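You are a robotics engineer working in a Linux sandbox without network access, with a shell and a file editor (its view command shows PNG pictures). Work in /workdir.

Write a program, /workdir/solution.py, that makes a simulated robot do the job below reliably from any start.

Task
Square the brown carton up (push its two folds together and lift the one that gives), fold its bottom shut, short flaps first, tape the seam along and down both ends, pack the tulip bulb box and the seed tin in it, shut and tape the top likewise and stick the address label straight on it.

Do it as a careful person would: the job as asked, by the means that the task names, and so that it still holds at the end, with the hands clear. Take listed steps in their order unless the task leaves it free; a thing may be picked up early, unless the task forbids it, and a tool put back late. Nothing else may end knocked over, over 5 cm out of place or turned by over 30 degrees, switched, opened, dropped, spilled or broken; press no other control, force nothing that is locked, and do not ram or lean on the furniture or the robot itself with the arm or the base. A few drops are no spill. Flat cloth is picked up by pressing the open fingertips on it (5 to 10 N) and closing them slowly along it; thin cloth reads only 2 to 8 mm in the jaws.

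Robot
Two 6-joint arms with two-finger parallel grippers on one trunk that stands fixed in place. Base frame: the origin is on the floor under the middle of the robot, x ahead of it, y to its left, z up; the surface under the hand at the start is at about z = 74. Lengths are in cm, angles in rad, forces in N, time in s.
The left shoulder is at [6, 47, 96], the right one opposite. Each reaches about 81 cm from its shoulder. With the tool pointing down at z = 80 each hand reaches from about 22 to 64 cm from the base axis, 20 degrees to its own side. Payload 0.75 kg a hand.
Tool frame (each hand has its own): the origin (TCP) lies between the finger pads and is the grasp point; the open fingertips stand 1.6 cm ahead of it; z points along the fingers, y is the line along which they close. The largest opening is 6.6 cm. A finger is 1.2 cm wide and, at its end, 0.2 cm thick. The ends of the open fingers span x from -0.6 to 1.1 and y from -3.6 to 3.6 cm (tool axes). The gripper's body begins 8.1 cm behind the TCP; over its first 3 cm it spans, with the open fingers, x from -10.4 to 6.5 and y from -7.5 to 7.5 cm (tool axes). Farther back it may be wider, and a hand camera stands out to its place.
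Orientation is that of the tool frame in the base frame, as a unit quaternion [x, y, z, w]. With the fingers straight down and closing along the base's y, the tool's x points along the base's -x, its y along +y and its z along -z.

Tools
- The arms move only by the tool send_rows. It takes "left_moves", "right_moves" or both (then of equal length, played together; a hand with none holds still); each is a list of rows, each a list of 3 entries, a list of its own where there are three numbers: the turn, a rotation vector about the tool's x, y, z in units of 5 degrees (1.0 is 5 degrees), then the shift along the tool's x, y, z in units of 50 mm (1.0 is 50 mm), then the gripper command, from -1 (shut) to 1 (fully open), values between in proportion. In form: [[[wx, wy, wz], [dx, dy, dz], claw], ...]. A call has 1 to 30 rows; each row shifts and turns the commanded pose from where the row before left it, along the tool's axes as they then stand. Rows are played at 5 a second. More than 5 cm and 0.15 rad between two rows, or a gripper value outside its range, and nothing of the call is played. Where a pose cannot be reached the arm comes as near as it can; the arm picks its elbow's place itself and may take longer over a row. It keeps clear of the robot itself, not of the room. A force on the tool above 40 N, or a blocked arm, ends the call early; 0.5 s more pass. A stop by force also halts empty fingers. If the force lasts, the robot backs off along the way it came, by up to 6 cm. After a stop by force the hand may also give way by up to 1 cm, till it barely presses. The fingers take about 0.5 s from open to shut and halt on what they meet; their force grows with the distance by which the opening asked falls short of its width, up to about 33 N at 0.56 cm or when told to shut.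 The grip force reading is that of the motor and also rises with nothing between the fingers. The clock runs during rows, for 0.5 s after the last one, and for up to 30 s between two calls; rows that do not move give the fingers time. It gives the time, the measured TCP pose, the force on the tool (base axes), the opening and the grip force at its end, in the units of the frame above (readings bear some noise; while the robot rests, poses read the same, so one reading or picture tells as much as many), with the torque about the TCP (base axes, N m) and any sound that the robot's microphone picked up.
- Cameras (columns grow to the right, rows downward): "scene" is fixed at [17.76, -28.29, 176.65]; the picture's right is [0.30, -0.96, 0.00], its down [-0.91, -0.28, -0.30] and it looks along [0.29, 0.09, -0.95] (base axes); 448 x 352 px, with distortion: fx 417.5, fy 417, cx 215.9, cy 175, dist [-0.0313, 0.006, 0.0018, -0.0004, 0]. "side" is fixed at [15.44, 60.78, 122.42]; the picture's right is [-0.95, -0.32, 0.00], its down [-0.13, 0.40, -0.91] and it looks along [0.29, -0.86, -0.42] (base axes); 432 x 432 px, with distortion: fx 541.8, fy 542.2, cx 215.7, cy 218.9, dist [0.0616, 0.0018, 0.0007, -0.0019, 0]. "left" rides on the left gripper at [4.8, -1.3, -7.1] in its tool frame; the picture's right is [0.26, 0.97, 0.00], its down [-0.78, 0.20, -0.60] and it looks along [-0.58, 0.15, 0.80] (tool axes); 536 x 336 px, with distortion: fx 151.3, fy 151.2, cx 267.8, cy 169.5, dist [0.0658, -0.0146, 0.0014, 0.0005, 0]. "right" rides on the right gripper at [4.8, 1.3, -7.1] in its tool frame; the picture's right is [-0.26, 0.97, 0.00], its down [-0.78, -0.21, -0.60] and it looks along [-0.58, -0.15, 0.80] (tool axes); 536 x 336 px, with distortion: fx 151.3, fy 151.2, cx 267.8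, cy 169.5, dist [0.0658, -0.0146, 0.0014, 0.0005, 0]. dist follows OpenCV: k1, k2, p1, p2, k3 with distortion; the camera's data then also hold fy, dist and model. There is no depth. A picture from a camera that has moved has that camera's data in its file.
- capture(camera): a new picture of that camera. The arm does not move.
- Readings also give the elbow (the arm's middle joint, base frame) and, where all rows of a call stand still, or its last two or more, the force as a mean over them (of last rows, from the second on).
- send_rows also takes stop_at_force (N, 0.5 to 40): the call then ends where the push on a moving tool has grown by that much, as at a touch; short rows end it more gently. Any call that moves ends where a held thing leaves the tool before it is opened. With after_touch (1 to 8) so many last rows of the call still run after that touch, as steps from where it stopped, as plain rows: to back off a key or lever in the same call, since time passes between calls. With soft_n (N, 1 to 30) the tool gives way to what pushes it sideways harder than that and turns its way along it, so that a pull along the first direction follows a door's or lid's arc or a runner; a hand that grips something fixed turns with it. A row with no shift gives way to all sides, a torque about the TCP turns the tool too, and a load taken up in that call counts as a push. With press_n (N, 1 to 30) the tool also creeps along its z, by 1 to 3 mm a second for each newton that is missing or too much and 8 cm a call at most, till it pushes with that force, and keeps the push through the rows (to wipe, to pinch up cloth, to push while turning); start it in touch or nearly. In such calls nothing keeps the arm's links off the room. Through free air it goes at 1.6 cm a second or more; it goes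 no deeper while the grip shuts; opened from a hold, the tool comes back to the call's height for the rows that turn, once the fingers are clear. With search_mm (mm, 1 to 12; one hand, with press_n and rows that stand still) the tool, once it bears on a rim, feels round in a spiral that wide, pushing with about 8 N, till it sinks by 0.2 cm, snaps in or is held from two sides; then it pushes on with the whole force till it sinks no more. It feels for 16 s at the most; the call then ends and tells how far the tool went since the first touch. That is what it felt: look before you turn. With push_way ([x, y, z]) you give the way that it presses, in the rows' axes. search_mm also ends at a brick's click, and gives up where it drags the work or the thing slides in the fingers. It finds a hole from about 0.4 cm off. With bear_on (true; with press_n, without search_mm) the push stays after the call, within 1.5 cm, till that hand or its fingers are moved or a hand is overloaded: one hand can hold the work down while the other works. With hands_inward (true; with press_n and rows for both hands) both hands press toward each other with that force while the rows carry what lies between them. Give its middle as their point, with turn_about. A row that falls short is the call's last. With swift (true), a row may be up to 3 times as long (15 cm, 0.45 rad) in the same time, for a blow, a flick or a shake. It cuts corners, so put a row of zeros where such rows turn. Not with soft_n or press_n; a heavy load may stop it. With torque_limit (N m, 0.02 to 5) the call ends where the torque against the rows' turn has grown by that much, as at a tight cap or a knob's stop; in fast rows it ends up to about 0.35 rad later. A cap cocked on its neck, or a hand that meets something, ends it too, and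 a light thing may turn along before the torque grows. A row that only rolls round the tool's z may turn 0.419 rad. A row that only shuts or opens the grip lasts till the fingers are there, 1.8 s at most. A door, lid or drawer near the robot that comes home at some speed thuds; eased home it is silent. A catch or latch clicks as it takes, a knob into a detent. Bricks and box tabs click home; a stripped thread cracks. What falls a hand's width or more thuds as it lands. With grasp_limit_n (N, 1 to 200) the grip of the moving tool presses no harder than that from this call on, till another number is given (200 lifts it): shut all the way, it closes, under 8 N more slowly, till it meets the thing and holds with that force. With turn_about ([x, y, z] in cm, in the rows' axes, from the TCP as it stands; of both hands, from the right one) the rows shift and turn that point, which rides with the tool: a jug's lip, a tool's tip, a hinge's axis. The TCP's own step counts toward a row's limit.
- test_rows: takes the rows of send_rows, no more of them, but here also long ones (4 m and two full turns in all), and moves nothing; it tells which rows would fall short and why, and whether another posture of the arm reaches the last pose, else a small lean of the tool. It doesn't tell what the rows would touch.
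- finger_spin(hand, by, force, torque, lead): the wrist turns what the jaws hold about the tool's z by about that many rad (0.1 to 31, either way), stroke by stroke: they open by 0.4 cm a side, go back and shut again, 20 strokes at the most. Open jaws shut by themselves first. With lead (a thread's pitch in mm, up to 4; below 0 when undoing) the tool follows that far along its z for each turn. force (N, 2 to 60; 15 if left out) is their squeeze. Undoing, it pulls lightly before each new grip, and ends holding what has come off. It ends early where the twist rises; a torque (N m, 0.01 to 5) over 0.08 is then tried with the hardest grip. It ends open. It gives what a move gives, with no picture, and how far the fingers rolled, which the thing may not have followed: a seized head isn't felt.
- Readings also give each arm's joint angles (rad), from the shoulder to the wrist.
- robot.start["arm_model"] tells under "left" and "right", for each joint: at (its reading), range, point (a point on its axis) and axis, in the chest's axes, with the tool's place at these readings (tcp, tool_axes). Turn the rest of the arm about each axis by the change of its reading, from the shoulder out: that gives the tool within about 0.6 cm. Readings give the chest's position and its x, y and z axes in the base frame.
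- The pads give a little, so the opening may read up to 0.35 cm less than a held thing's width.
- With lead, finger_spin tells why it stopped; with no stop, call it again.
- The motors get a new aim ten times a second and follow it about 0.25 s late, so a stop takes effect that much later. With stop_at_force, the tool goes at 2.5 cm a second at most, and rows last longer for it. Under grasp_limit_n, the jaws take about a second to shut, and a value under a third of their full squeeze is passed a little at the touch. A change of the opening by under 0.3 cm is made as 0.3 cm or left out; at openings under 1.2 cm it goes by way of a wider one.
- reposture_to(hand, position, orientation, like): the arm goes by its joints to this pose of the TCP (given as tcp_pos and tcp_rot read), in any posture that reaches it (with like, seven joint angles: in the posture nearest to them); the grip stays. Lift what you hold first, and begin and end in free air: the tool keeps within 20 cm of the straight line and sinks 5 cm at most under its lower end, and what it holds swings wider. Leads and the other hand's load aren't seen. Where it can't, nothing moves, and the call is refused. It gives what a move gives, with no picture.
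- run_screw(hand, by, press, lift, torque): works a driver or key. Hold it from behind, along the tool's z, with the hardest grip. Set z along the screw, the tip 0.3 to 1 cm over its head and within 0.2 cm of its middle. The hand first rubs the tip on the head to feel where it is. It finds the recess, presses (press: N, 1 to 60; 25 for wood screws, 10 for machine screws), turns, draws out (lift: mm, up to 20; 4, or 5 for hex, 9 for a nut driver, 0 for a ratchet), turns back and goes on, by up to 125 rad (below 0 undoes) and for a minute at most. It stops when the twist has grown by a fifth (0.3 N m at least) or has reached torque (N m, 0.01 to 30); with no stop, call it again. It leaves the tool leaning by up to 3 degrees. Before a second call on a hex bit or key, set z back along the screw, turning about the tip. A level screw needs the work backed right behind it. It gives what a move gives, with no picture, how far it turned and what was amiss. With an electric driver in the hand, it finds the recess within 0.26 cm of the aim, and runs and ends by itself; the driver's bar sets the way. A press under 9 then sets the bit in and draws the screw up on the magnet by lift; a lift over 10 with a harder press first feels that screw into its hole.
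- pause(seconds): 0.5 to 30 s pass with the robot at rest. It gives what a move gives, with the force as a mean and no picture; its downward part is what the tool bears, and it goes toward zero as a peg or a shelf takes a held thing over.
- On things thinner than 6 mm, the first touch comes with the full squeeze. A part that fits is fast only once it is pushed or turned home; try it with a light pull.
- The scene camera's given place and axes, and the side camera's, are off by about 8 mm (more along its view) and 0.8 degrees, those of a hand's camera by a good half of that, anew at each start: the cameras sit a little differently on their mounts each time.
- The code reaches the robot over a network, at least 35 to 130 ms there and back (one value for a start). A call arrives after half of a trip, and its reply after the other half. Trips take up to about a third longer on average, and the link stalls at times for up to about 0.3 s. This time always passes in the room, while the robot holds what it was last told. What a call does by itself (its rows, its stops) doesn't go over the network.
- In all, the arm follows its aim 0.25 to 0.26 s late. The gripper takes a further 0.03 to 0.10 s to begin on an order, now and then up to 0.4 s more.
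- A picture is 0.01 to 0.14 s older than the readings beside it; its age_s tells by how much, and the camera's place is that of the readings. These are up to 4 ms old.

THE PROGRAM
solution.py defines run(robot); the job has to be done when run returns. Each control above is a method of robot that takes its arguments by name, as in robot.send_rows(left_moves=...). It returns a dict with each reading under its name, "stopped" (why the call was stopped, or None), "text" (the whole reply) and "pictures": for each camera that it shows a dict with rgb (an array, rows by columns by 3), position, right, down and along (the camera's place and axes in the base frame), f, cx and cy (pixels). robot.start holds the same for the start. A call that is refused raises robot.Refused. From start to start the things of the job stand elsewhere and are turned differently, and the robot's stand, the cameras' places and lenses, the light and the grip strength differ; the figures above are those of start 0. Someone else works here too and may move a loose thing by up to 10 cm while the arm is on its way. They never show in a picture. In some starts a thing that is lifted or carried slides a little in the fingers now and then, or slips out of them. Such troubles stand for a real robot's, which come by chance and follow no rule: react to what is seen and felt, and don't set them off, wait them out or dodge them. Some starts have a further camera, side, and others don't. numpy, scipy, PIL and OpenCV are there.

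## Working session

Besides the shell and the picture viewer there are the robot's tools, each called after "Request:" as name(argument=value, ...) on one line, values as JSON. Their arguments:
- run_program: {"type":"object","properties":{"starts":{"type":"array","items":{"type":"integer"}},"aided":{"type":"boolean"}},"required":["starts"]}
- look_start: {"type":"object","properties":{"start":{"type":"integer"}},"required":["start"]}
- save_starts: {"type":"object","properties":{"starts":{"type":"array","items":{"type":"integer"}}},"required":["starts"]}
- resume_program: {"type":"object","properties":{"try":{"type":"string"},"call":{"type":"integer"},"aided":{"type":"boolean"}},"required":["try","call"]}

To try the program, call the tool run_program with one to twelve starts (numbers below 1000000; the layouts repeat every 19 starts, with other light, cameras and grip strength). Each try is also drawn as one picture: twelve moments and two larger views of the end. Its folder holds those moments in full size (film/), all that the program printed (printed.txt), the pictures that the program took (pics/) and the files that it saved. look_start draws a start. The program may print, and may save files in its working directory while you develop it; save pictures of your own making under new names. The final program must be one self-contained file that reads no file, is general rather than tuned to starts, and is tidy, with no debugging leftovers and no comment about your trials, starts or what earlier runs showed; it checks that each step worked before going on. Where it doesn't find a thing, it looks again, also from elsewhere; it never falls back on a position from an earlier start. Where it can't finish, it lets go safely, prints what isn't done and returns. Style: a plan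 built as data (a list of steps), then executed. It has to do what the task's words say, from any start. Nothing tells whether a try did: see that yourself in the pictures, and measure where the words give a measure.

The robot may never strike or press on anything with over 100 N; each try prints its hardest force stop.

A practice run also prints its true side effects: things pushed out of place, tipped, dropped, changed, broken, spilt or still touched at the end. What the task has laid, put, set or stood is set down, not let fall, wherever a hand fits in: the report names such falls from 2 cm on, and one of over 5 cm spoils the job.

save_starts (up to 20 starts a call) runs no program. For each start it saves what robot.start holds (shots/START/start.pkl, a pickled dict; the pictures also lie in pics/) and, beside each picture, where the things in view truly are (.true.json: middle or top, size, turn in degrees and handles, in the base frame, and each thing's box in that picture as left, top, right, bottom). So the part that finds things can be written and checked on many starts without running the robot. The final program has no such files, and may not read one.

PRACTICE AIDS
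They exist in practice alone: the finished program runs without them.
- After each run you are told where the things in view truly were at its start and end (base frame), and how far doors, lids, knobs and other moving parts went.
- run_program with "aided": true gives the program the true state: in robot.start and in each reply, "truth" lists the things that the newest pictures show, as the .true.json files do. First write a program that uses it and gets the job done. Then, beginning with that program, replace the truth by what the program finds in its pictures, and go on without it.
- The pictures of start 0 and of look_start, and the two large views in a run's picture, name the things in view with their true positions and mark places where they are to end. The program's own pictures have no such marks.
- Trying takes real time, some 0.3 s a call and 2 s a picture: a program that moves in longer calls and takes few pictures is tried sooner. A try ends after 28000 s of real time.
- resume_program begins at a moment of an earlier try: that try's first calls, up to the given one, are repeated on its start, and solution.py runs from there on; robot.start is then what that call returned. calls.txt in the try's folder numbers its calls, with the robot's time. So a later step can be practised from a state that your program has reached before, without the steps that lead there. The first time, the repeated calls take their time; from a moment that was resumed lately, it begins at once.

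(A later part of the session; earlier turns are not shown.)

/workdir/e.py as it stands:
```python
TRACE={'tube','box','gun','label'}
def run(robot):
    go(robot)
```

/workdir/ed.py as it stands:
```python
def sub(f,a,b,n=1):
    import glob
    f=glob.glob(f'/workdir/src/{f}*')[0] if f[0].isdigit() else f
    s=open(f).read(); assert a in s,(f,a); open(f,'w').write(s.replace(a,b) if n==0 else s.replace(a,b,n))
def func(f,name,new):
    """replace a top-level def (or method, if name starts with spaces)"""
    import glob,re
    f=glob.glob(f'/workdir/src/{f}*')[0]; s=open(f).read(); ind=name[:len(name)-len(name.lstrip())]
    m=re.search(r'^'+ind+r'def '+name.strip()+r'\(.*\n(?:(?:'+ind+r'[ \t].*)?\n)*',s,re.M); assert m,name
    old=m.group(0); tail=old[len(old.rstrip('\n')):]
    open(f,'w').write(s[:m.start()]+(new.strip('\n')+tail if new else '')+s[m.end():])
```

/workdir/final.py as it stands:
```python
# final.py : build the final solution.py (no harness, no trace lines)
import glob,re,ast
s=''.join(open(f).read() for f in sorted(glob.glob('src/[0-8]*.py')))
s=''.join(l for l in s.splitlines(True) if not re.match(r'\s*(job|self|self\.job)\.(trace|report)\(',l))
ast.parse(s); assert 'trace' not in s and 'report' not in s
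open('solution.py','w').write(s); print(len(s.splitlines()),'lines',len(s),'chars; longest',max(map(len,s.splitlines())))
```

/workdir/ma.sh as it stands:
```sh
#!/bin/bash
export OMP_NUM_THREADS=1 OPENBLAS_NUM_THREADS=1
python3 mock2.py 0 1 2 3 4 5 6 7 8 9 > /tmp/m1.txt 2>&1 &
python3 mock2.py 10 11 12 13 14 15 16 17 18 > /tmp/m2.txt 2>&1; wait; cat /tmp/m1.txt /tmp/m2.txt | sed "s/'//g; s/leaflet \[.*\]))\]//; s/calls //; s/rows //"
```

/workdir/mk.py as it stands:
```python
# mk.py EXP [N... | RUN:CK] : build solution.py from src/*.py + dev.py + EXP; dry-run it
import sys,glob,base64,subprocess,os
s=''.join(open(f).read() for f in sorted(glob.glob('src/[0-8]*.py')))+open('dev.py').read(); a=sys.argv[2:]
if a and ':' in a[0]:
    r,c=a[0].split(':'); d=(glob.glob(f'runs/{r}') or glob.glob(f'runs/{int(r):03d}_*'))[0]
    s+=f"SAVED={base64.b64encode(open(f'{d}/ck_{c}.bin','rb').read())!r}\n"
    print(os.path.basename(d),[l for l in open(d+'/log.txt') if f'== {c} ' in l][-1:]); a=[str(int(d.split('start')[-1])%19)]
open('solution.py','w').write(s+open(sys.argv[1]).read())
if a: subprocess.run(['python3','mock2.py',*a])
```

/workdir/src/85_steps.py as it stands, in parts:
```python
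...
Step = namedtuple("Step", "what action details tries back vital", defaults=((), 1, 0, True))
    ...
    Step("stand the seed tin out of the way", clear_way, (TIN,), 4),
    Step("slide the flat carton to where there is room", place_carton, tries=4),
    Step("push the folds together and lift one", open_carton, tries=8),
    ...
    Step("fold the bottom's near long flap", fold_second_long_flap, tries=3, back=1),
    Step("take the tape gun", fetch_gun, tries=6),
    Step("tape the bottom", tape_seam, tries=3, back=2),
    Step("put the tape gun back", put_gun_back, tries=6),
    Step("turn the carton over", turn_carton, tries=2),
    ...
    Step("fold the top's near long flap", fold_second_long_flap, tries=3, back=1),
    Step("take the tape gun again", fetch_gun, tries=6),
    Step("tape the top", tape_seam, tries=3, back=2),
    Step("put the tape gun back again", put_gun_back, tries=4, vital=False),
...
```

```bash
cd /workdir && cat > /tmp/p.py <<'E'
from ed import *
sub('85','place_carton, tries=4','place_carton, tries=7')
sub('85','Step("take the tape gun", fetch_gun, tries=6)','Step("take the tape gun", fetch_gun, tries=8)')
sub('85','Step("take the tape gun again", fetch_gun, tries=6)','Step("take the tape gun again", fetch_gun, tries=8)')
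sub('85','"tape the bottom", tape_seam, tries=3','"tape the bottom", tape_seam, tries=4')
sub('85','"tape the top", tape_seam, tries=3','"tape the top", tape_seam, tries=4')
sub('85','put_gun_back, tries=6','put_gun_back, tries=8')
E
PYTHONPATH=. python3 /tmp/p.py; grep -n "attempt" src/*.py; python3 mk.py e.py && ./ma.sh 2>&1 | tail -25
```

```text
src/45_job.py:25:        self.attempt = 0  # of the step at hand
src/55_square.py:123:        return (shortfall(2 * (job.clearance(body) - 1.4 - job.attempt), abs(place.yaw - outward) - 8)
src/65_tape.py:57:    side = sorted((1, -1), key=dislike)[job.attempt % 4 == 3]
src/85_steps.py:41:        return off() < 1.5 or off() < 4 and lying_strain(job, job.flat) < lying_strain(job, goal) + 1 + 2 * job.attempt
src/85_steps.py:55:        crack_carton(job, 24 + 3 * min(job.attempt, 3), (0.32, 0.38, 0.26, 0.45)[job.attempt % 4])
src/85_steps.py:76:    way = sorted(needs, key=dislike)[job.attempt]
src/85_steps.py:85:    for attempt in range(5):
src/85_steps.py:88:        if max(np.hypot(along, aside), turned / 3, abs(job.shear) / 2 * (job.flaps == OPEN)) < within + max(attempt - 2, 0):
src/85_steps.py:90:        expect(attempt < 4, "the carton did not come along")
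src/85_steps.py:167:    bring_carton(job, "bottom", 3.5 - 2.5 * job.attempt)
src/85_steps.py:283:        step, job.attempt = plan[done], failures[done]
0 448 3237 18s {7.stand_carton r stand: 0.5}
1 448 3245 17s {7.stand_carton r stand: 0.6}
2 447 3216 18s {25.take_label l stand: 0.4}
3 432 3116 17s {7.stand_carton r stand: 0.5}
4 417 3024 17s {7.stand_carton r stand: 0.5, 14.go r gun: 0.4}
5 448 3215 17s {7.stand_carton r stand: 0.5}
6 432 3082 17s {7.stand_carton r stand: 0.3}
7 432 3130 17s {13.return_gun r mount: 0.7, 23.return_gun r mount: 0.7}
8 432 3089 16s {7.stand_carton r stand: 0.5}
9 418 3056 17s {7.stand_carton r stand: 0.7}
10 433 3144 18s {}
11 449 3210 17s {2.carry l feeder: 0.1, 7.stand_carton r mount: 0.5}
12 431 3078 17s {}
13 435 3126 17s {7.stand_carton r room2: 0.0, 7.stand_carton r mount: -1.7, 19.stroke l room1: 0.02, 20.shift_hold l room1: 0.01, 22.shift_hold l room1: 0.01}
14 432 3143 17s {7.stand_carton r mount: 0.4}
15 430 3178 17s {}
16 420 3106 16s {14.go l stand: 0.6, 14.turn_over l stand: 0.6}
17 430 3143 17s {6.overbend_carton l feeder: 0.5, 14.go l feeder: -0.1, 14.turn_over l feeder: 0.0, 17.shift_carton l feeder: 0.2, 25.take_label l stand: 0.4}
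18 434 3181 16s {7.stand_carton r stand: 0.5}
```

```bash
cd /workdir && python3 final.py && sed -n 1,480p solution.py
```

```text
2598 lines 121296 chars; longest 156
"""Pack a carton with two soft arms: square it, shut and tape it, fill it, label it.

Lengths are in cm, forces in N; angles are in degrees wherever a pose is written down.
"""
import re
from collections import namedtuple
from functools import cache, cached_property
from itertools import product

import cv2
import numpy as np
from scipy import ndimage
from scipy.optimize import least_squares
from scipy.spatial import ConvexHull
from scipy.spatial.transform import Rotation

# ---------------------------------------------------------------- geometry

X, Y, Z = np.eye(3)
rad, deg, norm = np.radians, np.degrees, np.linalg.norm
HANDS = ("left", "right")
TABLE = 74.0
STAND_FRONT, STAND_TOP = 17.8, 84.2  # of the robot's own stand, with the gap that the robot keeps from it
FINGERTIP = 1.6  # how far the fingertips stand ahead of the TCP

Pose = namedtuple("Pose", "p R")


class Trouble(Exception):
    """A step did not work."""


class Stopped(Trouble):
    """The robot ended a move early."""


def expect(condition, complaint):
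    if not condition:
        raise Trouble(complaint)


def vec(*values):
    return np.array(values, float)


def unit(v):
    return np.asarray(v, float) / norm(v)


def skew(v):
    return np.cross(np.eye(3), v)


def rot(rotvec):
    return cv2.Rodrigues(np.asarray(rotvec, float))[0]


def rotvec(R):
    return Rotation.from_matrix(R).as_rotvec()


def turn(axis, degrees):
    return rot(rad(degrees) * axis)


def sin(degrees):
    return np.sin(rad(degrees))


def cos(degrees):
    return np.cos(rad(degrees))


def heading(azimuth):
    return vec(cos(azimuth), sin(azimuth), 0)


def azimuth(v):
    return deg(np.arctan2(v[1], v[0]))


def wrap(angle, period=360.0):
    return (angle + period / 2) % period - period / 2


def aim(az, pitch, roll=0.0):
    """Tool pointing along az, pitch below level; at roll 0 the jaws close level, bulky side up."""
    return turn(Z, az) @ turn(Y, 90 + pitch) @ turn(Z, roll)


def frame(z, x):
    z = unit(z)
    x = unit(x - z * (x @ z))
    return np.column_stack([x, np.cross(z, x), z])


def tip(p, R):
    """The TCP pose that puts the middle of the fingertips at p."""
    return Pose(p - FINGERTIP * R[:, 2], R)


def tip_of(pose):
    return pose.p + FINGERTIP * pose.R[:, 2]


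def shifted(pose, by):
    return Pose(pose.p + by, pose.R)


def between(a, b, s):
    return Pose(a.p + s * (b.p - a.p), a.R @ rot(s * rotvec(a.R.T @ b.R)))


def gap(a, b):
    """Distance (cm) and angle (rad) between two poses."""
    return norm(b.p - a.p), norm(rotvec(a.R.T @ b.R))


class Place:
    """A level frame: s runs along its yaw, t to the left of that, z up."""

    def __init__(self, p, yaw):
        self.p, self.yaw, self.R = vec(*p), yaw, turn(Z, yaw)

    def way(self, s=0, t=0, z=0):
        return self.R @ vec(s, t, z)

    def at(self, s=0, t=0, z=0):
        return self.p + self.way(s, t, z)

    def moved(self, s=0, t=0, z=0, yaw=0):
        return Place(self.at(s, t, z), self.yaw + yaw)

    def toward(self, other, share):
        return Place(self.p + share * (other.p - self.p), self.yaw + share * wrap(other.yaw - self.yaw))

    def local(self, points):
        return (points - self.p) @ self.R

    def world(self, points):
        return points @ self.R.T + self.p

    def pose(self, pose):
        return Pose(self.world(pose.p), self.R @ pose.R)

    def tool(self, s, t, z, az, pitch, roll=0):
        """The TCP pose with the fingertips at a point of this frame, aimed in this frame."""
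        return tip(self.at(s, t, z), aim(self.yaw + az, pitch, roll))


# ---------------------------------------------------------------- kinematics

SHOULDER = {"left": vec(6, 47, 96), "right": vec(6, -47, 96)}
JOINT_SIGN = {"left": vec(-1, 1, 1, -1, 1, -1), "right": np.ones(6)}
JOINT_LOW = vec(-3.054, -1.815, 0.35, -3.054, -1.832, -3.054)
JOINT_HIGH = vec(3.054, 1.221, 2.84, 3.054, 2.199, 3.054)  # the elbow's limit keeps the wrist off the shoulder
UPPER_ARM, FOREARM, HAND = vec(5.955, 0, 30), 30.0, 20.0
REACH = 60.25  # from the shoulder to the wrist, with the elbow near its limit
STIFFNESS = vec(80, 320, 320, 60, 200, 11)  # N m / rad
FRICTION = rad(vec(0.1, 0.75, 0.55, 0.2, 0.25, 0.2))  # how far a joint rests short of its aim
SAG = rad(vec(0, 0.9, 0.5, 0, 0, 0))


def chain(hand, q):
    """The tool's pose and each joint's point and axis."""
    p, R, joints = SHOULDER[hand], np.eye(3), []
    links = (0 * X, UPPER_ARM, FOREARM * X, 0 * X, 0 * X, HAND * X)
    for axis, angle, link in zip((Z, Y, Y, X, Y, X), q - vec(0, 0, np.pi / 2, 0, 0, 0), links):
        joints.append((p, R @ axis))
        R = R @ rot(angle * axis)
        p = p + R @ link
    return Pose(p, R @ turn(Y, 90)), joints


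def forward(hand, q):
    return chain(hand, q)[0]


def jacobian(hand, q):
    pose, joints = chain(hand, q)
    return np.column_stack([np.r_[skew(axis) @ (pose.p - p), axis] for p, axis in joints])


def stretch(hand, pose):
    return norm(pose.p - HAND * pose.R[:, 2] - SHOULDER[hand])


def postures(hand, pose):
    """Both sets of joint angles that give this pose, or nearly; none if it is well out of reach."""
    w = pose.p - HAND * pose.R[:, 2] - SHOULDER[hand]
    upper, bend, d = norm(UPPER_ARM), np.arctan2(UPPER_ARM[0], UPPER_ARM[2]), norm(w)
    if not 8 < d < REACH + 2.2:
        return []
    d = min(d, REACH)
    q0 = np.arctan2(w[1], w[0])
    q1 = np.arctan2(norm(w[:2]), w[2]) - np.arccos((upper**2 + d**2 - FOREARM**2) / (2 * upper * d)) - bend
    q2 = np.pi + bend - np.arccos((upper**2 + FOREARM**2 - d**2) / (2 * upper * FOREARM))
    M = (rot(q0 * Z) @ rot((q1 + q2 - np.pi / 2) * Y)).T @ pose.R @ turn(Y, -90)
    q3, q4, q5 = np.arctan2(M[1, 0], -M[2, 0]), np.arccos(np.clip(M[0, 0], -1, 1)), np.arctan2(M[0, 1], M[0, 2])
    flip = wrap(vec(q3, q5) + np.pi, 2 * np.pi)
    return [vec(q0, q1, q2, q3, q4, q5), vec(q0, q1, q2, flip[0], -q4, flip[1])]


def inverse(hand, pose, near):
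    """The joint angles for this pose that follow on from near, or None."""
    found = [near + wrap(q - near, 2 * np.pi) for q in postures(hand, pose)]
    return min(found, key=lambda q: np.abs(q - near).sum(), default=None)


def raised(hand, q, height=106):
    """The posture with the shoulder lifted till the hand is high above all things."""
    pose = forward(hand, q)
    lift = (height - tip_of(pose)[2]) / norm((pose.p - SHOULDER[hand])[:2])
    return q - vec(0, np.clip(lift, 0, min(0.7, q[1] - JOINT_LOW[1] - 0.1)), 0, 0, 0, 0)


def room(q):
    """How far (rad) the nearest joint limit is, or the straight wrist, where the arm loses an axis."""
    return -9.0 if q is None else min((q - JOINT_LOW).min(), (JOINT_HIGH - q).min(), abs(q[4]) - 0.1)


# ---------------------------------------------------------------- moving the arms

PARK = {"left": vec(-0.35, -0.85, 2.25, 0, 1.55, -0.35), "right": vec(-0.8, -0.75, 2.15, 0, 1.55, -0.8)}


def grip_for(width):
    return width / 3.3 - 1


class Arm:
    """One arm: what calibration found out about it, and what it was last told."""

    def __init__(self, hand, reading):
        self.hand = hand
        self.offset = np.zeros(6)  # true joint angles less their readings
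        self.base = np.zeros(3)  # shift of the whole arm
        self.mount = np.zeros(6)  # shift and turn of its camera, in the camera's axes
        self.grip = 1.0
        self.push = np.zeros(3)  # force that the tool is to exert
        self.adrift = True  # in a posture that straight moves may not get out of
        self.bear()
        self.restart(reading)

    def bear(self, weight=0, centre=0 * Z, lever=0 * Z):
        """Note what the hand holds: its weight, and where that and the push act in the tool's frame."""
        self.weight, self.centre, self.lever = weight, centre, lever

    def restart(self, reading):
        """Take up from where the arm has come to rest."""
        self.read(reading)
        self.goal, self.sent = self.q.copy(), forward(self.hand, self.q)
        self.drag, self.trim = np.zeros(6), np.zeros(6)
        self.unsure = True  # of the pose that the robot counts its rows from

    def read(self, reading):
        self.q = np.delete(reading[self.hand + "_joint angles"], 2) * JOINT_SIGN[self.hand]
        self.force, self.moment = vec(*reading[self.hand + "_ft_force"]), 100 * vec(*reading[self.hand + "_moment"])
        self.width, self.squeeze = reading[self.hand + "_gripper_width"], reading[self.hand + "_finger_force"]

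    def true(self, q):
        return shifted(forward(self.hand, q + self.offset), self.base)

    @property
    def pose(self):
        return self.true(self.q)

    @property
    def target(self):
        return self.true(self.goal)

    @property
    def parked(self):
        return np.abs(self.goal - PARK[self.hand]).max() < 0.05

    def solve(self, pose, near):
        q = inverse(self.hand, shifted(pose, -self.base), near + self.offset)
        return None if q is None else q - self.offset

    def leeway(self, q, path):
        """The least room to the joint limits along a path begun in posture q."""
        least = room(q)
        for a, b in zip(path, path[1:]):
            count = int(max(vec(*gap(a, b)) / (3, 0.1))) + 1
            for i in range(1, count + 1):
                before, q = q, self.solve(between(a, b, i / count), q)
                if q is None:
                    return -9.0
                least = min(least, room(q), 0.6 - np.abs(q - before).max())
        return least

    def posture(self, path):
        """The leeway and joint angles of the best posture to begin a path in."""
        options = [q - self.offset for q in postures(self.hand, shifted(path[0], -self.base))]
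        rated = [(self.leeway(q, path), q) for q in options]
        return max(rated, key=lambda r: min(r[0], 0.15) - 0.01 * np.abs(r[1] - self.goal).sum(), default=(-9.0, None))

    def capped(self, push):
        """As much of a push as the soft arm can exert without counting as blocked."""
        lever, lag = jacobian(self.hand, self.goal)[:3], (self.target.p - self.pose.p) @ unit(push)
        return push * np.clip((4.6 - lag) / norm(lever @ (lever.T @ push / 100 / STIFFNESS)), 0, 1)

    def order(self, goal):
        """The pose to command so that the joints get to goal, given friction and the push."""
        self.drag = np.clip(self.drag + (goal - self.goal) / FRICTION.clip(rad(0.2)), -1, 1)
        self.goal = goal
        p, R = forward(self.hand, goal)
        wrench = sum(np.r_[force, skew(R @ at) @ force] for force, at in ((self.push, self.lever), (self.weight * Z, self.centre)))
        levers = jacobian(self.hand, goal)
        q = goal - SAG + FRICTION * self.drag + self.trim + levers.T @ wrench / 100 / STIFFNESS
        if q[1] > JOINT_HIGH[1]:  # the elbow lowers the hand where the shoulder cannot
            q[2] += (q[1] - JOINT_HIGH[1]) * levers[2, 1] / levers[2, 2]
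        return forward(self.hand, np.clip(q, JOINT_LOW + 0.005, JOINT_HIGH - 0.005))

    def row(self, pose, grip):
        before = self.sent
        self.sent = pose = between(before, pose, 1 / max(1, *vec(*gap(before, pose)) / (4.95, 0.149)))
        spin, shift = rotvec(before.R.T @ pose.R), before.R.T @ (pose.p - before.p)
        return [(spin / rad(5)).tolist(), (shift / 5).tolist(), float(np.clip(grip, -1, 1))]


class Rig:
    """Moves both arms through true poses."""

    def __init__(self, robot):
        self.robot = robot
        self.arms = {hand: Arm(hand, robot.start) for hand in HANDS}
        self.left, self.right = self.arms.values()
        self.heard, self.moves = "", 0

    def note(self, reading, hands):
        """Take in a reply. A stop makes the measured pose the commanded one, also for a resting hand."""
        self.moves += 1
        self.heard += " ".join(re.findall(r"heard: (.*)", reading["text"])) + " "
        resting = {hand: forward(hand, arm.q) for hand, arm in self.arms.items() if hand not in hands}
        for arm in self.arms.values():
            arm.read(reading)
        if reading["stopped"]:
            for hand in hands:
                self.arms[hand].restart(reading)
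            for hand, pose in resting.items():
                self.arms[hand].sent, self.arms[hand].unsure = pose, True
                self.stay(hand)
            raise Stopped(reading["stopped"])

    def send(self, orders, **options):
        """Command equally long lists of (pose, grip); take up again after a row that fell a little short."""
        done, count, misses = 0, min(map(len, orders.values())), 0
        while done < count:
            batch = {hand: orders[hand][done:done + 30] for hand in orders}
            moves = {hand + "_moves": [self.arms[hand].row(*order) for order in batch[hand]] for hand in batch}
            reading = self.robot.send_rows(**moves, **options)
            self.note(reading, batch)
            short = re.findall(r"(left|right) hand out of reach.*?row (\d+)", reading["text"])
            played = min([int(row) for _, row in short] + [30, count - done])
            for hand in batch if short else ():
                self.arms[hand].sent = batch[hand][played - 1][0]
            for hand, _ in short:
                self.arms[hand].sent, self.arms[hand].adrift = forward(hand, self.arms[hand].q), True
            done, misses = done + played, misses + bool(short)
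            if misses > 4 or any(gap(self.arms[hand].sent, batch[hand][played - 1][0])[0] > 4 for hand, _ in short):
                for arm in map(self.arms.get, batch):
                    arm.goal = arm.q.copy()
                raise Stopped(f"the {short[0][0]} hand fell short")

    def play(self, tracks, hold=0, push=None, grip=None, **options):
        """Play equally long lists of joint angles, changing over to the given pushes and grips on the way."""
        arms = [self.arms[hand] for hand in tracks]
        orders, count = {arm.hand: [(arm.sent, arm.grip)] for arm in arms}, len(tracks[arms[0].hand])
        for i in range(count):
            for arm in arms:
                arm.push = arm.push + ((push or {}).get(arm.hand, arm.push) - arm.push) / (count - i)
                arm.grip = arm.grip + ((grip or {}).get(arm.hand, arm.grip) - arm.grip) / (count - i)
            stride = max(np.abs(tracks[arm.hand][i] - arm.goal).max() for arm in arms)
            legs = [(orders[arm.hand][-1][0], arm.order(tracks[arm.hand][i])) for arm in arms]
            parts = int(max(stride / 0.25, *[max(vec(*gap(*leg)) / (4.9, 0.147)) for leg in legs])) + 1
            for arm, leg in zip(arms, legs):
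                orders[arm.hand] += [(between(*leg, (k + 1) / parts), arm.grip) for k in range(parts)]
        self.send({hand: rows[1:] + rows[-1:] * hold for hand, rows in orders.items()}, **options)

    def move(self, step=3.0, swing=0.11, left=None, right=None, **options):
        """Go straight through a pose or list of poses, by step cm and swing rad a row at most."""
        paths = {hand: [self.arms[hand].target] + ([path] if isinstance(path, Pose) else list(path))
                 for hand, path in zip(HANDS, (left, right)) if path is not None}
        tracks = {hand: [self.arms[hand].goal] for hand in paths}
        for i in range(min(map(len, paths.values())) - 1):
            count = int(max(max(vec(*gap(*path[i:i + 2])) / (step, swing)) for path in paths.values()) + 0.999)
            for hand, path in paths.items():
                for k in range(max(count, 1)):
                    q = self.arms[hand].solve(between(*path[i:i + 2], (k + 1) / max(count, 1)), tracks[hand][-1])
                    if room(q) < -0.16:
                        raise Trouble(f"the {hand} hand cannot reach {path[i + 1].p.round()}")
                    tracks[hand].append(q)
        self.play({hand: track[1:] for hand, track in tracks.items()}, **options)

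    def swing(self, **goals):
        """Go by the joints to these angles."""
        tracks = {}
        for hand, q in goals.items():
            arm = self.arms[hand]
            arm.trim = np.zeros(6)
            if arm.adrift or q[4] * arm.goal[4] < 0:
                self.reposture(arm, q)
            else:
                tracks[hand] = (arm.goal, q)
        if tracks:
            count = 1
            for hand, (a, b) in tracks.items():
                way = [forward(hand, q) for q in np.linspace(a, b, 9)]
                need = [8 * max(vec(*gap(*leg)) / (4.4, 0.135)) for leg in zip(way, way[1:])]
                count = max(count, int(max(*need, np.abs(b - a).max() / 0.2)) + 1)
            self.play({hand: np.linspace(a, b, count + 1)[1:] for hand, (a, b) in tracks.items()})

    def reposture(self, arm, q):
        """Have the robot find a way to these joint angles; where it finds none, go halfway with the wrist as it is."""
        for _ in range(4):
            goal, pose = arm.goal, arm.order(q)
            try:
                reading = self.robot.reposture_to(
                    hand=arm.hand, position=pose.p.tolist(), orientation=Rotation.from_matrix(pose.R).as_quat().tolist(),
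                    like=np.insert(q * JOINT_SIGN[arm.hand], 2, 0).tolist())
            except self.robot.Refused:
                arm.goal = goal
                self.play({arm.hand: np.linspace(goal, raised(arm.hand, np.r_[(goal + q)[:3] / 2, goal[3:]], 110), 6)[1:]})
            else:
                arm.sent, arm.adrift, arm.unsure = pose, False, False
                return self.note(reading, [arm.hand])
        raise Trouble(f"the {arm.hand} arm cannot change its posture")

    def fly(self, **paths):
        """Go by the joints to the first pose of each path, in a posture that can follow the rest."""
        goals = {}
        for hand, path in paths.items():
            path = [path] if isinstance(path, Pose) else list(path)
            leeway, goals[hand] = self.arms[hand].posture(path)
            if leeway < -0.16:
                raise Trouble(f"the {hand} hand cannot work at {path[0].p.round()}")
        self.vault(**goals)

    def vault(self, **goals):
        """Go to these joint angles by way of a safe height."""
        for stage in ({hand: raised(hand, self.arms[hand].goal) for hand in goals},
                      {hand: raised(hand, q) for hand, q in goals.items()}, goals):
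            self.swing(**{hand: q for hand, q in stage.items() if np.abs(q - self.arms[hand].goal).max() > 0.03})

    def park(self, *hands):
        self.vault(**{hand: PARK[hand] for hand in hands or HANDS})
        for hand in hands or HANDS:
            if self.arms[hand].unsure:
                self.reposture(self.arms[hand], PARK[hand])

    def touch(self, hand, goal, force=5):
        """Feel the way toward goal; tell whether the tool met something."""
        try:
            self.move(step=0.25, stop_at_force=force, **{hand: goal})
        except Stopped:
            return True
        return False

    def stay(self, *hands, rows=1, **options):
        self.play({hand: [self.arms[hand].goal] * rows for hand in hands}, **options)

    def press(self, rows=2, **pushes):
        self.stay(*pushes, rows=rows, push=pushes)

    def jaws(self, rows=3, limit=None, **grips):
        for hand, grip in grips.items():
            self.arms[hand].grip = grip
        self.stay(*grips, rows=rows, **({} if limit is None else {"grasp_limit_n": limit}))

    def settle(self, *hands, within=0.15, tries=3):
        """In free air, take out what friction has left of the last move."""
        for _ in range(tries):
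            off = [hand for hand in hands if gap(self.arms[hand].pose, self.arms[hand].target)[0] > within]
            if not off:
                return
            for arm in map(self.arms.get, off):
                error = arm.goal - arm.q
                way = np.where(np.abs(error) > rad(0.08), np.sign(error), 0)
                arm.drag = np.where(way != 0, way, arm.drag)
```

```bash
cd /workdir && sed -n 480,1000p solution.py
```

```text
                arm.drag = np.where(way != 0, way, arm.drag)
                arm.trim = np.clip(arm.trim + 0.8 * error * np.abs(way), -rad(1.5), rad(1.5))
            self.stay(*off, rows=2)


# ---------------------------------------------------------------- pictures and calibration

CELL = 0.25  # cell size of top views
TABLE_COLOUR = vec(4.55, 4.82, 4.57)  # logarithms of its red, green and blue
SURVEY = {  # joint angles that show each hand camera the table in many ways
    "left": [(-1.0, 0.35, 1.6, 0.6, 0.7, -1.85), (-0.78, 0.35, 1.4, -0.1, 1.2, -0.85),
             (-1.0, 0.7, 1.05, -0.8, 0.6, -0.7), (-0.9, 0.25, 1.6, -0.05, 1.0, 0.2),
             (-0.45, 0.05, 1.95, -0.85, 1.05, 0.9), (-1.1, 0.45, 1.25, 0.05, 1.3, 1.4),
             (-0.76, 0.3, 1.5, -0.1, 1.15, 2.1), (-0.8, 0.4, 1.35, -0.75, 0.7, 2.6)],
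    "right": [(0.15, -0.24, 2.17, 0.0, 1.17, -1.9), (0.8, -0.05, 1.95, -0.1, 1.05, -1.2),
              (0.5, 0.05, 2.05, 0.85, 0.9, -0.1), (0.65, -0.05, 2.1, -0.45, 0.9, 0.5),
              (-0.05, -0.2, 2.3, 1.25, 1.4, 0.85), (-0.3, -0.2, 2.25, 1.05, 1.0, 1.4),
              (0.9, 0.5, 1.1, -0.2, 1.4, 1.65), (0.7, 0.1, 1.6, 0.0, 1.35, 2.3)]}


class Picture:
    """A picture with its camera's place."""

    covered = True  # whether the grey arms may hide something in it

    def __init__(self, data, cast=0):
        log = np.log(np.asarray(data["rgb"], np.float32) + 12)
        table = (log @ (-1, 2, -1) > 0.3) & (log[..., 1] - log[..., 0] > 0.04)
        self.cast = np.median(log[table], 0) - TABLE_COLOUR if table.mean() > 0.01 else cast
        self.log = (log - self.cast).astype(np.float32)  # with the table as the measure of the light
        self.p = vec(*data["position"])
        self.R = frame(vec(*data["along"]), vec(*data["right"]))
        self.K = np.array([[data["f"], 0, data["cx"]], [0, data.get("fy", data["f"]), data["cy"]], [0, 0, 1]])
        self.dist = vec(*data.get("dist", [0] * 5))

    @cached_property
    def shades(self):
        """For each kind of surface, how much each pixel looks like it, from -1 to 1."""
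        red, green, blue = np.moveaxis(self.log, -1, 0)
        warm, yellow, light = red - green, green - blue, (self.log - TABLE_COLOUR).mean(-1)

        def shade(*terms):
            return np.clip(np.min(terms, 0), -1, 1).astype(np.float32)

        colourless = shade((warm + 0.13) / 0.1, (0.16 - warm) / 0.08, (0.21 - yellow) / 0.1)
        return {"card": shade((warm + 0.02) / 0.15, (yellow - 0.18) / 0.12),
                "lit card": shade((warm + 0.02) / 0.15, (light - 0.05) / 0.3),
                "red": shade((warm - 0.35) / 0.2, (0.36 - yellow) / 0.2),
                "grey": shade((warm + 0.16) / 0.06, (0.12 - warm) / 0.06, (0.13 - yellow) / 0.06, (0.05 - light) / 0.15),
                "metal": shade(colourless, (light + 0.12) / 0.2),
                "pale": shade(colourless, (light - 0.05) / 0.25),
                "paper": shade(colourless, (light - 0.3) / 0.3)}

    def nudge(self, by):
        self.p, self.R = self.p + by[:3], rot(by[3:]) @ self.R

    def pixel(self, points):
        local = (np.asarray(points) - self.p) @ self.R
        x, y = np.moveaxis(local[..., :2] / np.maximum(local[..., 2:], 1e-3), -1, 0)
        k1, k2, p1, p2, k3 = self.dist
        r = np.minimum(x * x + y * y, 4.5)
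        gain = 1 + r * (k1 + r * (k2 + r * k3))
        bent = [x * gain + 2 * p1 * x * y + p2 * (r + 2 * x * x), y * gain + p1 * (r + 2 * y * y) + 2 * p2 * x * y]
        return np.stack(bent, -1) * np.diag(self.K)[:2] + self.K[:2, 2]

    def ray(self, pixels):
        pixels = np.asarray(pixels, float)
        flat = cv2.undistortPoints(pixels.reshape(-1, 1, 2), self.K, self.dist).reshape(pixels.shape)
        return np.concatenate([flat, np.ones_like(flat[..., :1])], -1) @ self.R.T

    def ground(self, pixels, z):
        """Where the rays through these pixels meet height z."""
        ray = self.ray(pixels)
        return self.p + ray * (z - self.p[2]) / ray[..., 2:]

    def sample(self, image, points):
        """The image's values at a two-dimensional array of points."""
        where = np.clip(self.pixel(points), -9, 2000).astype(np.float32)
        return cv2.remap(image, where[..., 0], where[..., 1], cv2.INTER_LINEAR)


def floor_grid(z=TABLE, cell=CELL):
    x, y = np.meshgrid(np.arange(85, 10, -cell), np.arange(50, -85, -cell), indexing="ij")
    return np.stack([x, y, np.full_like(x, z)], -1)


def morph(mask, operation, radius):
    size = 2 * int(radius) + 1
    disk = cv2.getStructuringElement(cv2.MORPH_ELLIPSE, (size, size))
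    return cv2.morphologyEx(mask.astype(np.uint8), operation, disk) > 0


def largest(mask):
    labels, count = ndimage.label(mask)
    return labels == 1 + np.argmax(np.bincount(labels.ravel())[1:]) if count else mask


def blur(image, sigma):
    return cv2.GaussianBlur(image.astype(np.float32), (0, 0), sigma)


def is_green(log):
    return (log[..., 1] - log[..., 0] > 0.13) & (log[..., 1] - log[..., 2] > 0.05)


def is_brown(log):
    warmth = log[..., 0] - log[..., 1]
    return (warmth > 0.08) & (warmth < 0.45) & (log[..., 1] - log[..., 2] > 0.2)


def table_map(scene):
    """Points on the table and the flat carton, and which of them are that."""
    points = floor_grid()
    log = scene.sample(scene.log, points)
    card = morph(largest(morph(is_brown(log), cv2.MORPH_OPEN, 4)), cv2.MORPH_CLOSE, 8)
    wood = largest(morph(is_green(log), cv2.MORPH_CLOSE, 2))
    points[..., 2] += blur(morph(card, cv2.MORPH_DILATE, 1), 2)
    return points, morph(morph(wood | card, cv2.MORPH_CLOSE, 3), cv2.MORPH_ERODE, 4)


def drift(points, camera):
    """How what is seen at points of a level plane drifts as the camera shifts and turns."""
    ray = points - camera
    move = np.concatenate([np.broadcast_to(np.eye(3), (len(ray), 3, 3)), np.cross(np.eye(3), ray[:, None])], 1)
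    return move[..., :2] - ray[:, None, :2] * move[..., 2:] / ray[:, None, 2:]


def mismatch(scene, picture, flat, points, usable, scale):
    """Normal equations, in both cameras' poses, of the difference between their top views."""
    ray = points - picture.p
    near = norm(ray, axis=-1)
    seen = (usable & (picture.sample(flat, points) > 0.9) & (-ray[..., 2] > 0.33 * near)).astype(np.float32)
    if seen.sum() * CELL**2 < 300:
        return None
    crop = ndimage.find_objects(seen.astype(int))[0]
    points, seen, shrink = points[crop], seen[crop], max(1, int(scale / CELL / 1.2))

    def small(image):
        size = (image.shape[1] // shrink, image.shape[0] // shrink)
        return cv2.resize(image.astype(np.float32), size, interpolation=cv2.INTER_AREA)

    weight, cells = small(seen), small(points)
    cell, inside = abs(cells[0, 0, 0] - cells[1, 0, 0]), weight > 0.9

    def features(source):
        log = small(source.sample(source.log, points) * seen[..., None])
        hue, light, wide = (blur(layer, k * scale / cell) / np.maximum(blur(weight, k * scale / cell), 1e-3) for
                            layer, k in ((log[..., 0] - log[..., 1], 1), (log.mean(-1), 1), (log.mean(-1), 3)))
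        return np.stack([hue, light - wide], -1)

    ours, theirs = features(picture), features(scene)
    slope = -np.stack(np.gradient((ours + theirs) / 2, axis=(0, 1)), -1)[inside] / cell
    ours, theirs, cells = ours[inside], theirs[inside], cells[inside].astype(float)
    error = ours - theirs * np.clip((ours.std(0) + 0.01) / (theirs.std(0) + 0.01), 0.7, 1.4)
    error -= np.median(error, 0)
    J = np.einsum("nfk,npk->nfp", slope, np.concatenate([drift(cells, picture.p), -drift(cells, scene.p)], 1))
    noise = np.maximum(1.5 * np.median(np.abs(error), 0), 0.008) + 0.25 * scale * norm(slope, axis=-1)
    trust = np.minimum(1, 30 / small(near[crop])[inside])[:, None] * cell / max(scale, 0.5)
    weighted = (J * (trust**2 / 30 / (noise**2 + 0.25 * error**2))[..., None]).reshape(-1, 12)
    return weighted.T @ J.reshape(-1, 12), weighted.T @ error.ravel(), np.corrcoef(ours[:, 0], theirs[:, 0])[0, 1]


def register(scene, picture, points, usable):
    """Move a hand picture's camera till its top view matches the scene's; give the fit's weights."""
    soft = blur(picture.log, 0.7)
    flat = morph(morph(is_green(soft) | is_brown(soft), cv2.MORPH_CLOSE, 2), cv2.MORPH_ERODE, 1).astype(np.float32)
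    given, prior = Pose(picture.p, picture.R), np.diag(vec(1.5, 1.5, 1.5, 0.1, 0.1, 0.1) ** -2)
    for scale in (2.5, 1.2, 0.6, 0.3):
        for gain in (1.5, 1.5, 1.5, 1, 1):
            found = mismatch(scene, picture, flat, points, usable, scale)
            if found is None:
                return None
            H, slope, likeness = found
            moved = np.r_[picture.p - given.p, rotvec(picture.R @ given.R.T)]
            picture.nudge(gain * np.linalg.solve(H[:6, :6] + prior, slope[:6] - prior @ moved))
    return H if likeness > 0.8 else None


class Eyes:
    """Takes pictures and knows where the cameras truly are."""

    def __init__(self, rig):
        self.rig = rig
        self.scene_error = np.zeros(6)
        self.mounts, self.latest = {}, {}
        self.casts = {camera: Picture(data).cast for camera, data in rig.robot.start["pictures"].items()}
        for hand, arm in rig.arms.items():
            picture, tool = Picture(rig.robot.start["pictures"][hand]), forward(hand, arm.q)
            self.mounts[hand] = Pose(tool.R.T @ (picture.p - tool.p), tool.R.T @ picture.R)

    def capture(self, camera):
        return Picture(self.rig.robot.capture(camera=camera)["pictures"][camera], self.casts[camera])

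    def joints(self, hand, picture):
        """The joint readings that go with a hand picture."""
        R = picture.R @ self.mounts[hand].R.T
        return inverse(hand, Pose(picture.p - R @ self.mounts[hand].p, R), self.rig.arms[hand].q)

    def camera(self, arm, q):
        tool, mount = arm.true(q), self.mounts[arm.hand]
        R = tool.R @ mount.R
        return Pose(tool.p + tool.R @ mount.p + R @ arm.mount[:3], R @ rot(arm.mount[3:]))

    def look(self, camera="scene"):
        """A picture with its camera's true place; the same one till an arm has moved."""
        moves, picture = self.latest.get(camera, (None, None))
        if moves == self.rig.moves:
            return picture
        picture = self.capture(camera)
        self.latest[camera] = self.rig.moves, picture
        if camera == "scene":
            picture.nudge(self.scene_error)
            picture.covered = not all(arm.parked for arm in self.rig.arms.values())
        else:
            picture.p, picture.R = self.camera(self.rig.arms[camera], self.joints(camera, picture))
        return picture

    def survey(self, hand):
        """Find the hand camera's place, as the scene camera has it, in many postures."""
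        scene, shots = self.capture("scene"), []
        for q in SURVEY[hand]:
            self.rig.swing(**{hand: vec(*q)})
            self.rig.stay(hand, rows=2)
            picture = self.capture(hand)
            shots.append((picture, self.joints(hand, picture)))
        self.rig.swing(**{hand: PARK[hand]})
        points, usable = table_map(scene)
        fits = [(picture, q, register(scene, picture, points, usable)) for picture, q in shots]
        return [(hand, q, Pose(picture.p, picture.R), H) for picture, q, H in fits if H is not None]

    def calibrate(self, views):
        """Fit the joints' offsets and the cameras' errors to surveyed views; give each view's misfit."""
        spread = np.r_[0.5, 0.5, 0.8, rad([0.5] * 3), np.tile(
            np.r_[rad([1.2, 0.4, 0.4, 3, 2, 2]), [0.15] * 3, 0.35, 0.35, 0.6, rad([0.35] * 3)], 2)]
        slack = np.diag(vec(0.1, 0.1, 0.1, 0.002, 0.002, 0.002) ** 2)
        terms = [(np.linalg.solve(H[:6, :6], H[:6, 6:]),
                  np.linalg.cholesky(np.linalg.inv(np.linalg.inv(H[:6, :6]) + slack)).T) for *_, H in views]

        def errors(x):
            self.scene_error, *parts = np.split(x * spread, [6, 12, 15, 21, 27, 30])
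            for i, arm in enumerate(self.rig.arms.values()):
                arm.offset, arm.base, arm.mount = parts[3 * i:3 * i + 3]
            found = []
            for (hand, q, seen, _), (coupling, weight) in zip(views, terms):
                model = self.camera(self.rig.arms[hand], q)
                error = np.r_[model.p - seen.p, rotvec(model.R @ seen.R.T)]
                found.append(weight @ (error + coupling @ self.scene_error))
            return np.array(found)

        x, trust = np.zeros(len(spread)), np.ones((len(views), 1))
        for _ in range(4):
            x = least_squares(lambda v: np.r_[(trust * errors(v)).ravel(), v], x, method="lm", xtol=1e-3).x
            misfit = (errors(x) ** 2).sum(1)
            trust = (1 + misfit[:, None] / 20) ** -0.5
        return misfit


# ---------------------------------------------------------------- fitting shapes to pictures
# A shape is a list of convex parts, each given by the shade that it shows and by its corners.

def cuboid(s, t, z):
    return vec(*product(*map(np.atleast_1d, (s, t, z))))


def drum(s, t, z, radius):
    return np.vstack([cuboid(s + radius * cos(angle), t + radius * sin(angle), z) for angle in range(0, 360, 15)])


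def search(picture, shape, z, yaws, barred=lambda points: False, near=None):
    """The place where a top view is most like the shape; told near which point that is, it allows for the slant of the view."""
    cell = 0.5
    half = int(max(norm(corners[:, :2], axis=1).max() for _, corners in shape) / cell) + (5 if near is None else 15)
    views = [picture.sample(picture.shades[shade], floor_grid(z + corners[:, 2].max(), cell)) for shade, corners in shape]
    grid, found = floor_grid(z, cell), []
    penalty = 9.0 * barred(grid)
    for yaw in yaws:
        likeness = -penalty
        for (_, corners), view in zip(shape, views):
            corners = corners @ turn(Z, yaw).T
            if near is not None:
                rays = picture.p - near - corners
                corners = corners + rays * (corners[:, 2].max() - corners[:, 2:]) / rays[:, 2:]
            inside = np.zeros((2 * half + 1,) * 2, np.uint8)
            cv2.fillConvexPoly(inside, cv2.convexHull((half - corners[:, 1::-1] / cell).round().astype(np.int32)), 1)
            ring = morph(inside, cv2.MORPH_DILATE, 4) & (inside == 0)
            likeness = likeness + cv2.filter2D(view, -1, inside / inside.sum() - ring / ring.sum())
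        found.append((likeness.max(), Place(grid.reshape(-1, 3)[likeness.argmax()], yaw)))
    return max(found, key=lambda f: f[0])[1]


def rim(picture, corners):
    """Weights of the corners that give points round a part's silhouette, and the outward way at each."""
    local = (corners - picture.p) @ picture.R
    hull = cv2.convexHull((local[:, :2] / np.maximum(local[:, 2:], 0.1)).astype(np.float32), returnPoints=False)[:, 0]
    weights, sides, pick = [], [], np.eye(len(corners))
    for a, b in zip(hull, np.roll(hull, -1)):
        across = np.cross(corners[b] - corners[a], unit(corners[a] - picture.p))
        count = int(norm(across) / 0.7 + 0.6)
        weights += [pick[a] + (i + 0.5) / count * (pick[b] - pick[a]) for i in range(count)]
        sides += [corners[b] - corners[a]] * count
    points = np.reshape(weights, (-1, len(corners))) @ corners
    along = picture.pixel(points + 0.01 * np.reshape(sides, (-1, 3))) - picture.pixel(points)
    return np.reshape(weights, (-1, len(corners))), along[:, ::-1] * (1, -1) / norm(along, axis=1, keepdims=True).clip(1e-9)


def edges(picture, model, x, steps, reach):
    """How far (cm) the pictured edges lie outside the model's, where they show, and how that changes with x."""
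    parts, variants = model(x), [model(x + step) for step in np.diag(steps)]
    hulls = [cv2.convexHull(picture.pixel(corners).astype(np.float32)) for _, corners in parts]
    found = []
    for i, (shade, corners) in enumerate(parts):
        weights, outward = rim(picture, corners)
        pixels = picture.pixel(weights @ corners)
        scale = norm(picture.pixel(weights @ corners + 0.1 * picture.R[:, 0]) - pixels, axis=1).clip(1e-3) / 0.1
        line = pixels[:, None] + np.linspace(-reach, reach, 15)[:, None] * (outward * scale[:, None])[:, None]
        profile, grey = (cv2.remap(picture.shades[kind], *np.moveaxis(line.clip(-9, 2000).astype(np.float32), -1, 0),
                                   cv2.INTER_LINEAR, borderValue=np.nan) for kind in (shade, "grey"))
        inner, outer = np.nan_to_num(profile[:, :2].mean(1)), np.nan_to_num(profile[:, -2:].mean(1))
        screened = picture.covered | (picture.ground(pixels, STAND_TOP)[:, 0] < STAND_FRONT + reach + 0.5)
        hidden = np.isnan(profile).any(1) | (grey[:, -2:].mean(1) > 0) & screened & (shade != "paper")
        offsets = reach * (2 * np.nan_to_num(profile.mean(1)) - inner - outer) / np.maximum(inner - outer, 0.1)
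        slopes = np.column_stack([((picture.pixel(weights @ variant[i][1]) - pixels) * outward).sum(1) / scale
                                  for variant in variants])
        alike = [hull for j, hull in enumerate(hulls) if j != i and parts[j][0] == shade]
        free = [all(cv2.pointPolygonTest(hull, beyond, False) < 0 for hull in alike)
                for beyond in (pixels + 0.6 * outward * scale[:, None]).tolist()]
        found.append([values[free] for values in (offsets, slopes, (inner - outer > 0.9) & ~hidden, hidden)])
    return [np.concatenate(part) for part in zip(*found)]


def fit(pictures, model, start, spread, reaches=(2.4, 2.4, 1.5, 1.5, 0.9, 0.9, 0.7)):
    """The numbers x that make model(x) match the pictures, and the share of its open edges that then do."""
    spread, change = vec(*spread), np.zeros(len(start))
    for reach in reaches:
        found = [edges(picture, model, start + change * spread, 0.02 * spread, reach) for picture in pictures]
        offset, slope, shown, hidden = map(np.concatenate, zip(*found))
        slope, step = slope / 0.02, 0 * change
        for _ in range(3):
            weight = shown / ((0.25 * reach) ** 2 + (offset - slope @ step) ** 2) / 3
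            step = np.linalg.solve((slope.T * weight) @ slope + np.eye(len(step)), (slope.T * weight) @ offset - change)
        change = change + step
    matched = shown & (np.abs(offset - slope @ step) < 0.3)
    return start + change * spread, matched.sum() / max((~hidden).sum(), 0.5 * len(hidden))


def locate(pictures, shape, guess, extras=(), spread=(3, 3, 10)):
    """Fit a shape that stands level near a place; extras are further numbers that the shape takes."""
    def model(x):
        place = Place((*x[:2], guess.p[2]), x[2])
        return [(shade, place.world(corners)) for shade, corners in shape(*x[3:])]

    x, match = fit(pictures, model, vec(*guess.p[:2], guess.yaw, *extras), spread)
    return Place((*x[:2], guess.p[2]), x[2]), x[3:], match


def best_fit(fits):
    return max(fits, key=lambda found: found[-1])


# ---------------------------------------------------------------- the things' measures and shapes

CARD, FLAP = 0.35, 7.5
LONG, WIDE, HIGH = 10.68, 7.68, 5.15  # from the carton's middle to its walls' and long flaps' creases
FLAT = 2 * (LONG + WIDE)  # from fold to fold of the flat carton
ON_FLAPS, ON_BOTTOM = TABLE + 2 * HIGH + FLAP - 0.05, TABLE + 2 * HIGH + 0.1  # heights of the upper creases
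ROLLER, ROLLER_RADIUS = vec(23.45, -3.27, 0), 1.25  # in the gun's frame, from the handle's middle
NOSE, GUN_LEVEL = 24.0, TABLE + 2.9
GUN_WEIGHT, GUN_CENTRE = 4.0, vec(13, 1.2, 0)
ROLL, ROLL_RADIUS = vec(12.4, 2.5, 0), 5.5
GUN_BODY = np.vstack([drum(*ROLL[:2], (-2.9, 2.7), ROLL_RADIUS), cuboid((-6, 0, 6), (-1.2, 1.2), (-1.7, 1.7)),
                      cuboid((22, 24.7), (-4.5, -2), (-2.9, 0, 2.7))])
PAD_GRIP = 1.07  # torque (N cm) that the pads hold for each newton of squeeze
PINCH = 0.6  # how far ahead of the TCP a handle pivots
LABEL, LABEL_LEVEL = (11.4, 7.6), TABLE + 7.5

# An item's stowage: how far right of the carton's middle it goes, and the turn, tilt and lean of the hand there.
Item = namedtuple("Item", "name length width height oblong weight stowage")
TULIPS = Item("tulip bulb box", 13.0, 5.2, 7.0, True, 1.5, (-0.3, 90, 5, 0))
TIN = Item("seed tin", 5.5, 5.5, 7.5, False, 1.0, (-5.7, 141, 1, 16))


def both_ways(half):
    return -half, half


def tube_shape(angle):
    """The lying carton, from its left fold, with its side walls raised by angle."""
    s, z = 2 * WIDE * cos(angle), 2 * WIDE * abs(sin(angle))
    ends, width = vec(0.22, 2 * LONG - 0.22), both_ways(HIGH + FLAP + 0.1)
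    return [("card", np.vstack([cuboid(ends, width, (0, CARD)), cuboid(ends + s, width, z + 1.5 * CARD)]))]


def box_shape(level, shear=0, near=0, far=0, left=0, right=0, *sway):
    """The standing carton, from the middle of its upper creases, with its flaps bent in by these angles."""
    def walls(z):
        return cuboid(both_ways(LONG + CARD / 2), both_ways(WIDE + CARD / 2), z)

    def flap(out, half, reach, z, angle):
        crease = np.outer(both_ways(half), np.cross(Z, out)) + (reach + CARD / 2) * out + z * Z
        return np.vstack([crease, crease + FLAP * (cos(angle) * Z - sin(angle) * out)])

    parts = [walls((-2 * HIGH, 0))]
    if level == ON_FLAPS:
        parts.append(np.vstack([walls(-2 * HIGH), walls(TABLE - level) + (*sway, 0)]))
    if near < 80:
        parts += [flap(-Y, LONG - 0.2, WIDE, 0, near), flap(Y, LONG - 0.2, WIDE, 0, far)]
    if left < 30:
        parts += [flap(-X, WIDE - 0.3, LONG, -0.4, left), flap(X, WIDE - 0.3, LONG, -0.4, right)]
    parts = [("card", part) for part in parts] + [("lit card", walls(CARD / 2))] * int(near >= 80)
    return [(shade, part + np.outer(part[:, 1] * sin(shear), X)) for shade, part in parts]


def item_shape(item):
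    if item.oblong:
        return [("pale", cuboid(both_ways(item.length / 2), both_ways(item.width / 2), (0, item.height)))]
    return [("metal", drum(0, 0, item.height, item.width / 2))]


def label_shape():
    return [("paper", cuboid(both_ways(LABEL[0] / 2), both_ways(LABEL[1] / 2), 0))]


def feeder_shape():
    """The label, and the feeder's top on three sides of it."""
    rims = ((6.2, 8.5), (-6, 6)), ((-3, 8), (4.3, 6)), ((-3, 8), (-6, -4.3))
    return label_shape() + [("grey", cuboid(s, t, 0)) for s, t in rims]


def gun_rest(roll, dip):
    """How the gun rests over a point of the table, rolled about its handle and with its nose dipping."""
    R = turn(Y, dip) @ turn(X, roll)
    return Pose(-(GUN_BODY @ R.T)[:, 2].min() * Z, R)


def gun_shape(pose=Pose(0 * Z, np.eye(3))):
    """The gun's handle and roll, and what else shows from above: the hub, the side plate or, on edge, the tape."""
    plate = vec((5, -1.4, -2.8), (24.1, -3.9, -2.8), (24.2, -3, -2.8), (16, 4.3, -2.8), (5, 4.3, -2.8))
    tape = np.vstack([cuboid(s, t, (-2.4, 2.4)) for s, t in ((14, -2), (24.3, -2.2), (24.5, -3.5))])
    side = round(pose.R[2, 2])
    parts = [("red", cuboid((-6, 5.5 + side / 2), (-1.2, 1.2), (-1.7, 1.7))), ("card", drum(*ROLL[:2], (-2.4, 2.4), ROLL_RADIUS)),
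             {1: ("red", drum(*ROLL[:2], 2.5, 3.8)), 0: ("card", tape), -1: ("pale", plate)}[side]]
    return [(shade, corners @ pose.R.T + pose.p) for shade, corners in parts]


class Block:
    """A level box that stands for a thing in the way."""

    def __init__(self, place, s, t, z):
        low, high = vec(s, t, z).T
        self.place, self.half = place.moved(*(low + high) / 2), (high - low) / 2

    def distance(self, points, level=False):
        return (np.abs(self.place.local(points)) - self.half)[..., :2 if level else 3].max(-1)


def item_block(item, place):
    return Block(place, both_ways(item.length / 2), both_ways(item.width / 2), (0, item.height))


def box_block(box, flaps=0):
    return Block(box, both_ways(LONG + CARD / 2), both_ways(WIDE + CARD / 2), (TABLE - box.p[2], CARD + flaps))


def feeder_blocks(label):
    return [Block(label, (-3.3, 8.6), (-6.2, 6.2), (-9, 0)), Block(label, (-5.7, 0), (-3.8, 3.8), (-3, 0))]


def gun_blocks(gun):
    return [Block(gun, s, t, (-4, 2.9)) for s, t in (((-6, 6), (-1.2, 1.2)), ((5, 18), (-3, 8)), ((18, 24.7), (-4.5, 3)))]


ORIGIN = Place((0, 0, 0), 0)
STAND = Block(ORIGIN, (-40, STAND_FRONT), (-90, 90), (0, STAND_TOP))
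MOUNT = Block(Place(SHOULDER["right"], 0), (-12, 12), (-12, 12), (-22, 0))


# ---------------------------------------------------------------- finding the things

LOOKOUT = {"left": tip(vec(24, 14, 108), aim(-25, 78)), "right": tip(vec(26, -38, 108), aim(0, 78))}
ALL_ROUND = range(-180, 180, 10)
# Angles of an end's flaps: near, far, left and right.
OPEN, CREASED, STRAINED, AJAR, SHUT = (0, 0, 0, 0), (0, 0, 53, 53), (0, 12, 80, 80), (5, 50, 85, 85), (90, 90, 90, 90)
GUN_RESTS = (0, 0), (175, 0), (90, -7), (-90, 48), (-90, 27), (-90, -20), (0, 20), (180, 20)  # its roll and dip
HELD = 34, 0, 0.2, 0.5, 0, 0  # how the gun mostly hangs in the pinch


def held_pose(angle, along, across, up, roll, yaw):
    """The gun in the tool's frame, swung by angle from the fingers' line."""
    R = turn(Y, angle - 90) @ rot(rad(vec(roll, 0, yaw)))
    return Pose(R @ vec(along, across, up), R)


class Job:
    """The robot and what is known of the things on its table."""

    def __init__(self, robot):
        self.rig = Rig(robot)
        self.eyes = Eyes(self.rig)
        self.attempt = 0  # of the step at hand
        self.table = self.leaflet = self.label = self.gun = None
        self.flat, self.angle = None, 0  # the lying carton's left fold, and how far it is raised
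        self.box, self.flaps = None, OPEN  # the middle of the standing carton's upper creases, and the flaps there
        self.shear = 0  # how far it is out of square
        self.gun_tilt, self.gun_roll = None, 0  # the roll is 90 where the gun has fallen on edge, 180 on its other side
        self.held, self.slant = None, 0  # the gun in the right hand, and its angle to the fingers
        self.holding = None  # how the left hand holds the flaps down
        self.items, self.filled = {}, 0  # where the items are, and how much of the carton's floor they cover
        self.places = {}  # where the carton is to be for each stage, and where the gun belongs
        self.label_skew = 0  # of the fingers that hold the label

    def look_out(self, hand):
        """A picture from a hand that is raised over the table."""
        self.rig.arms[hand].grip = 1
        self.rig.fly(**{hand: LOOKOUT[hand]})
        self.rig.stay(hand, rows=2)
        picture = self.eyes.look(hand)
        self.rig.park(hand)
        return picture

    def find(self, name, seek, needed, lookouts=HANDS):
        for hand in (None, *lookouts):
```

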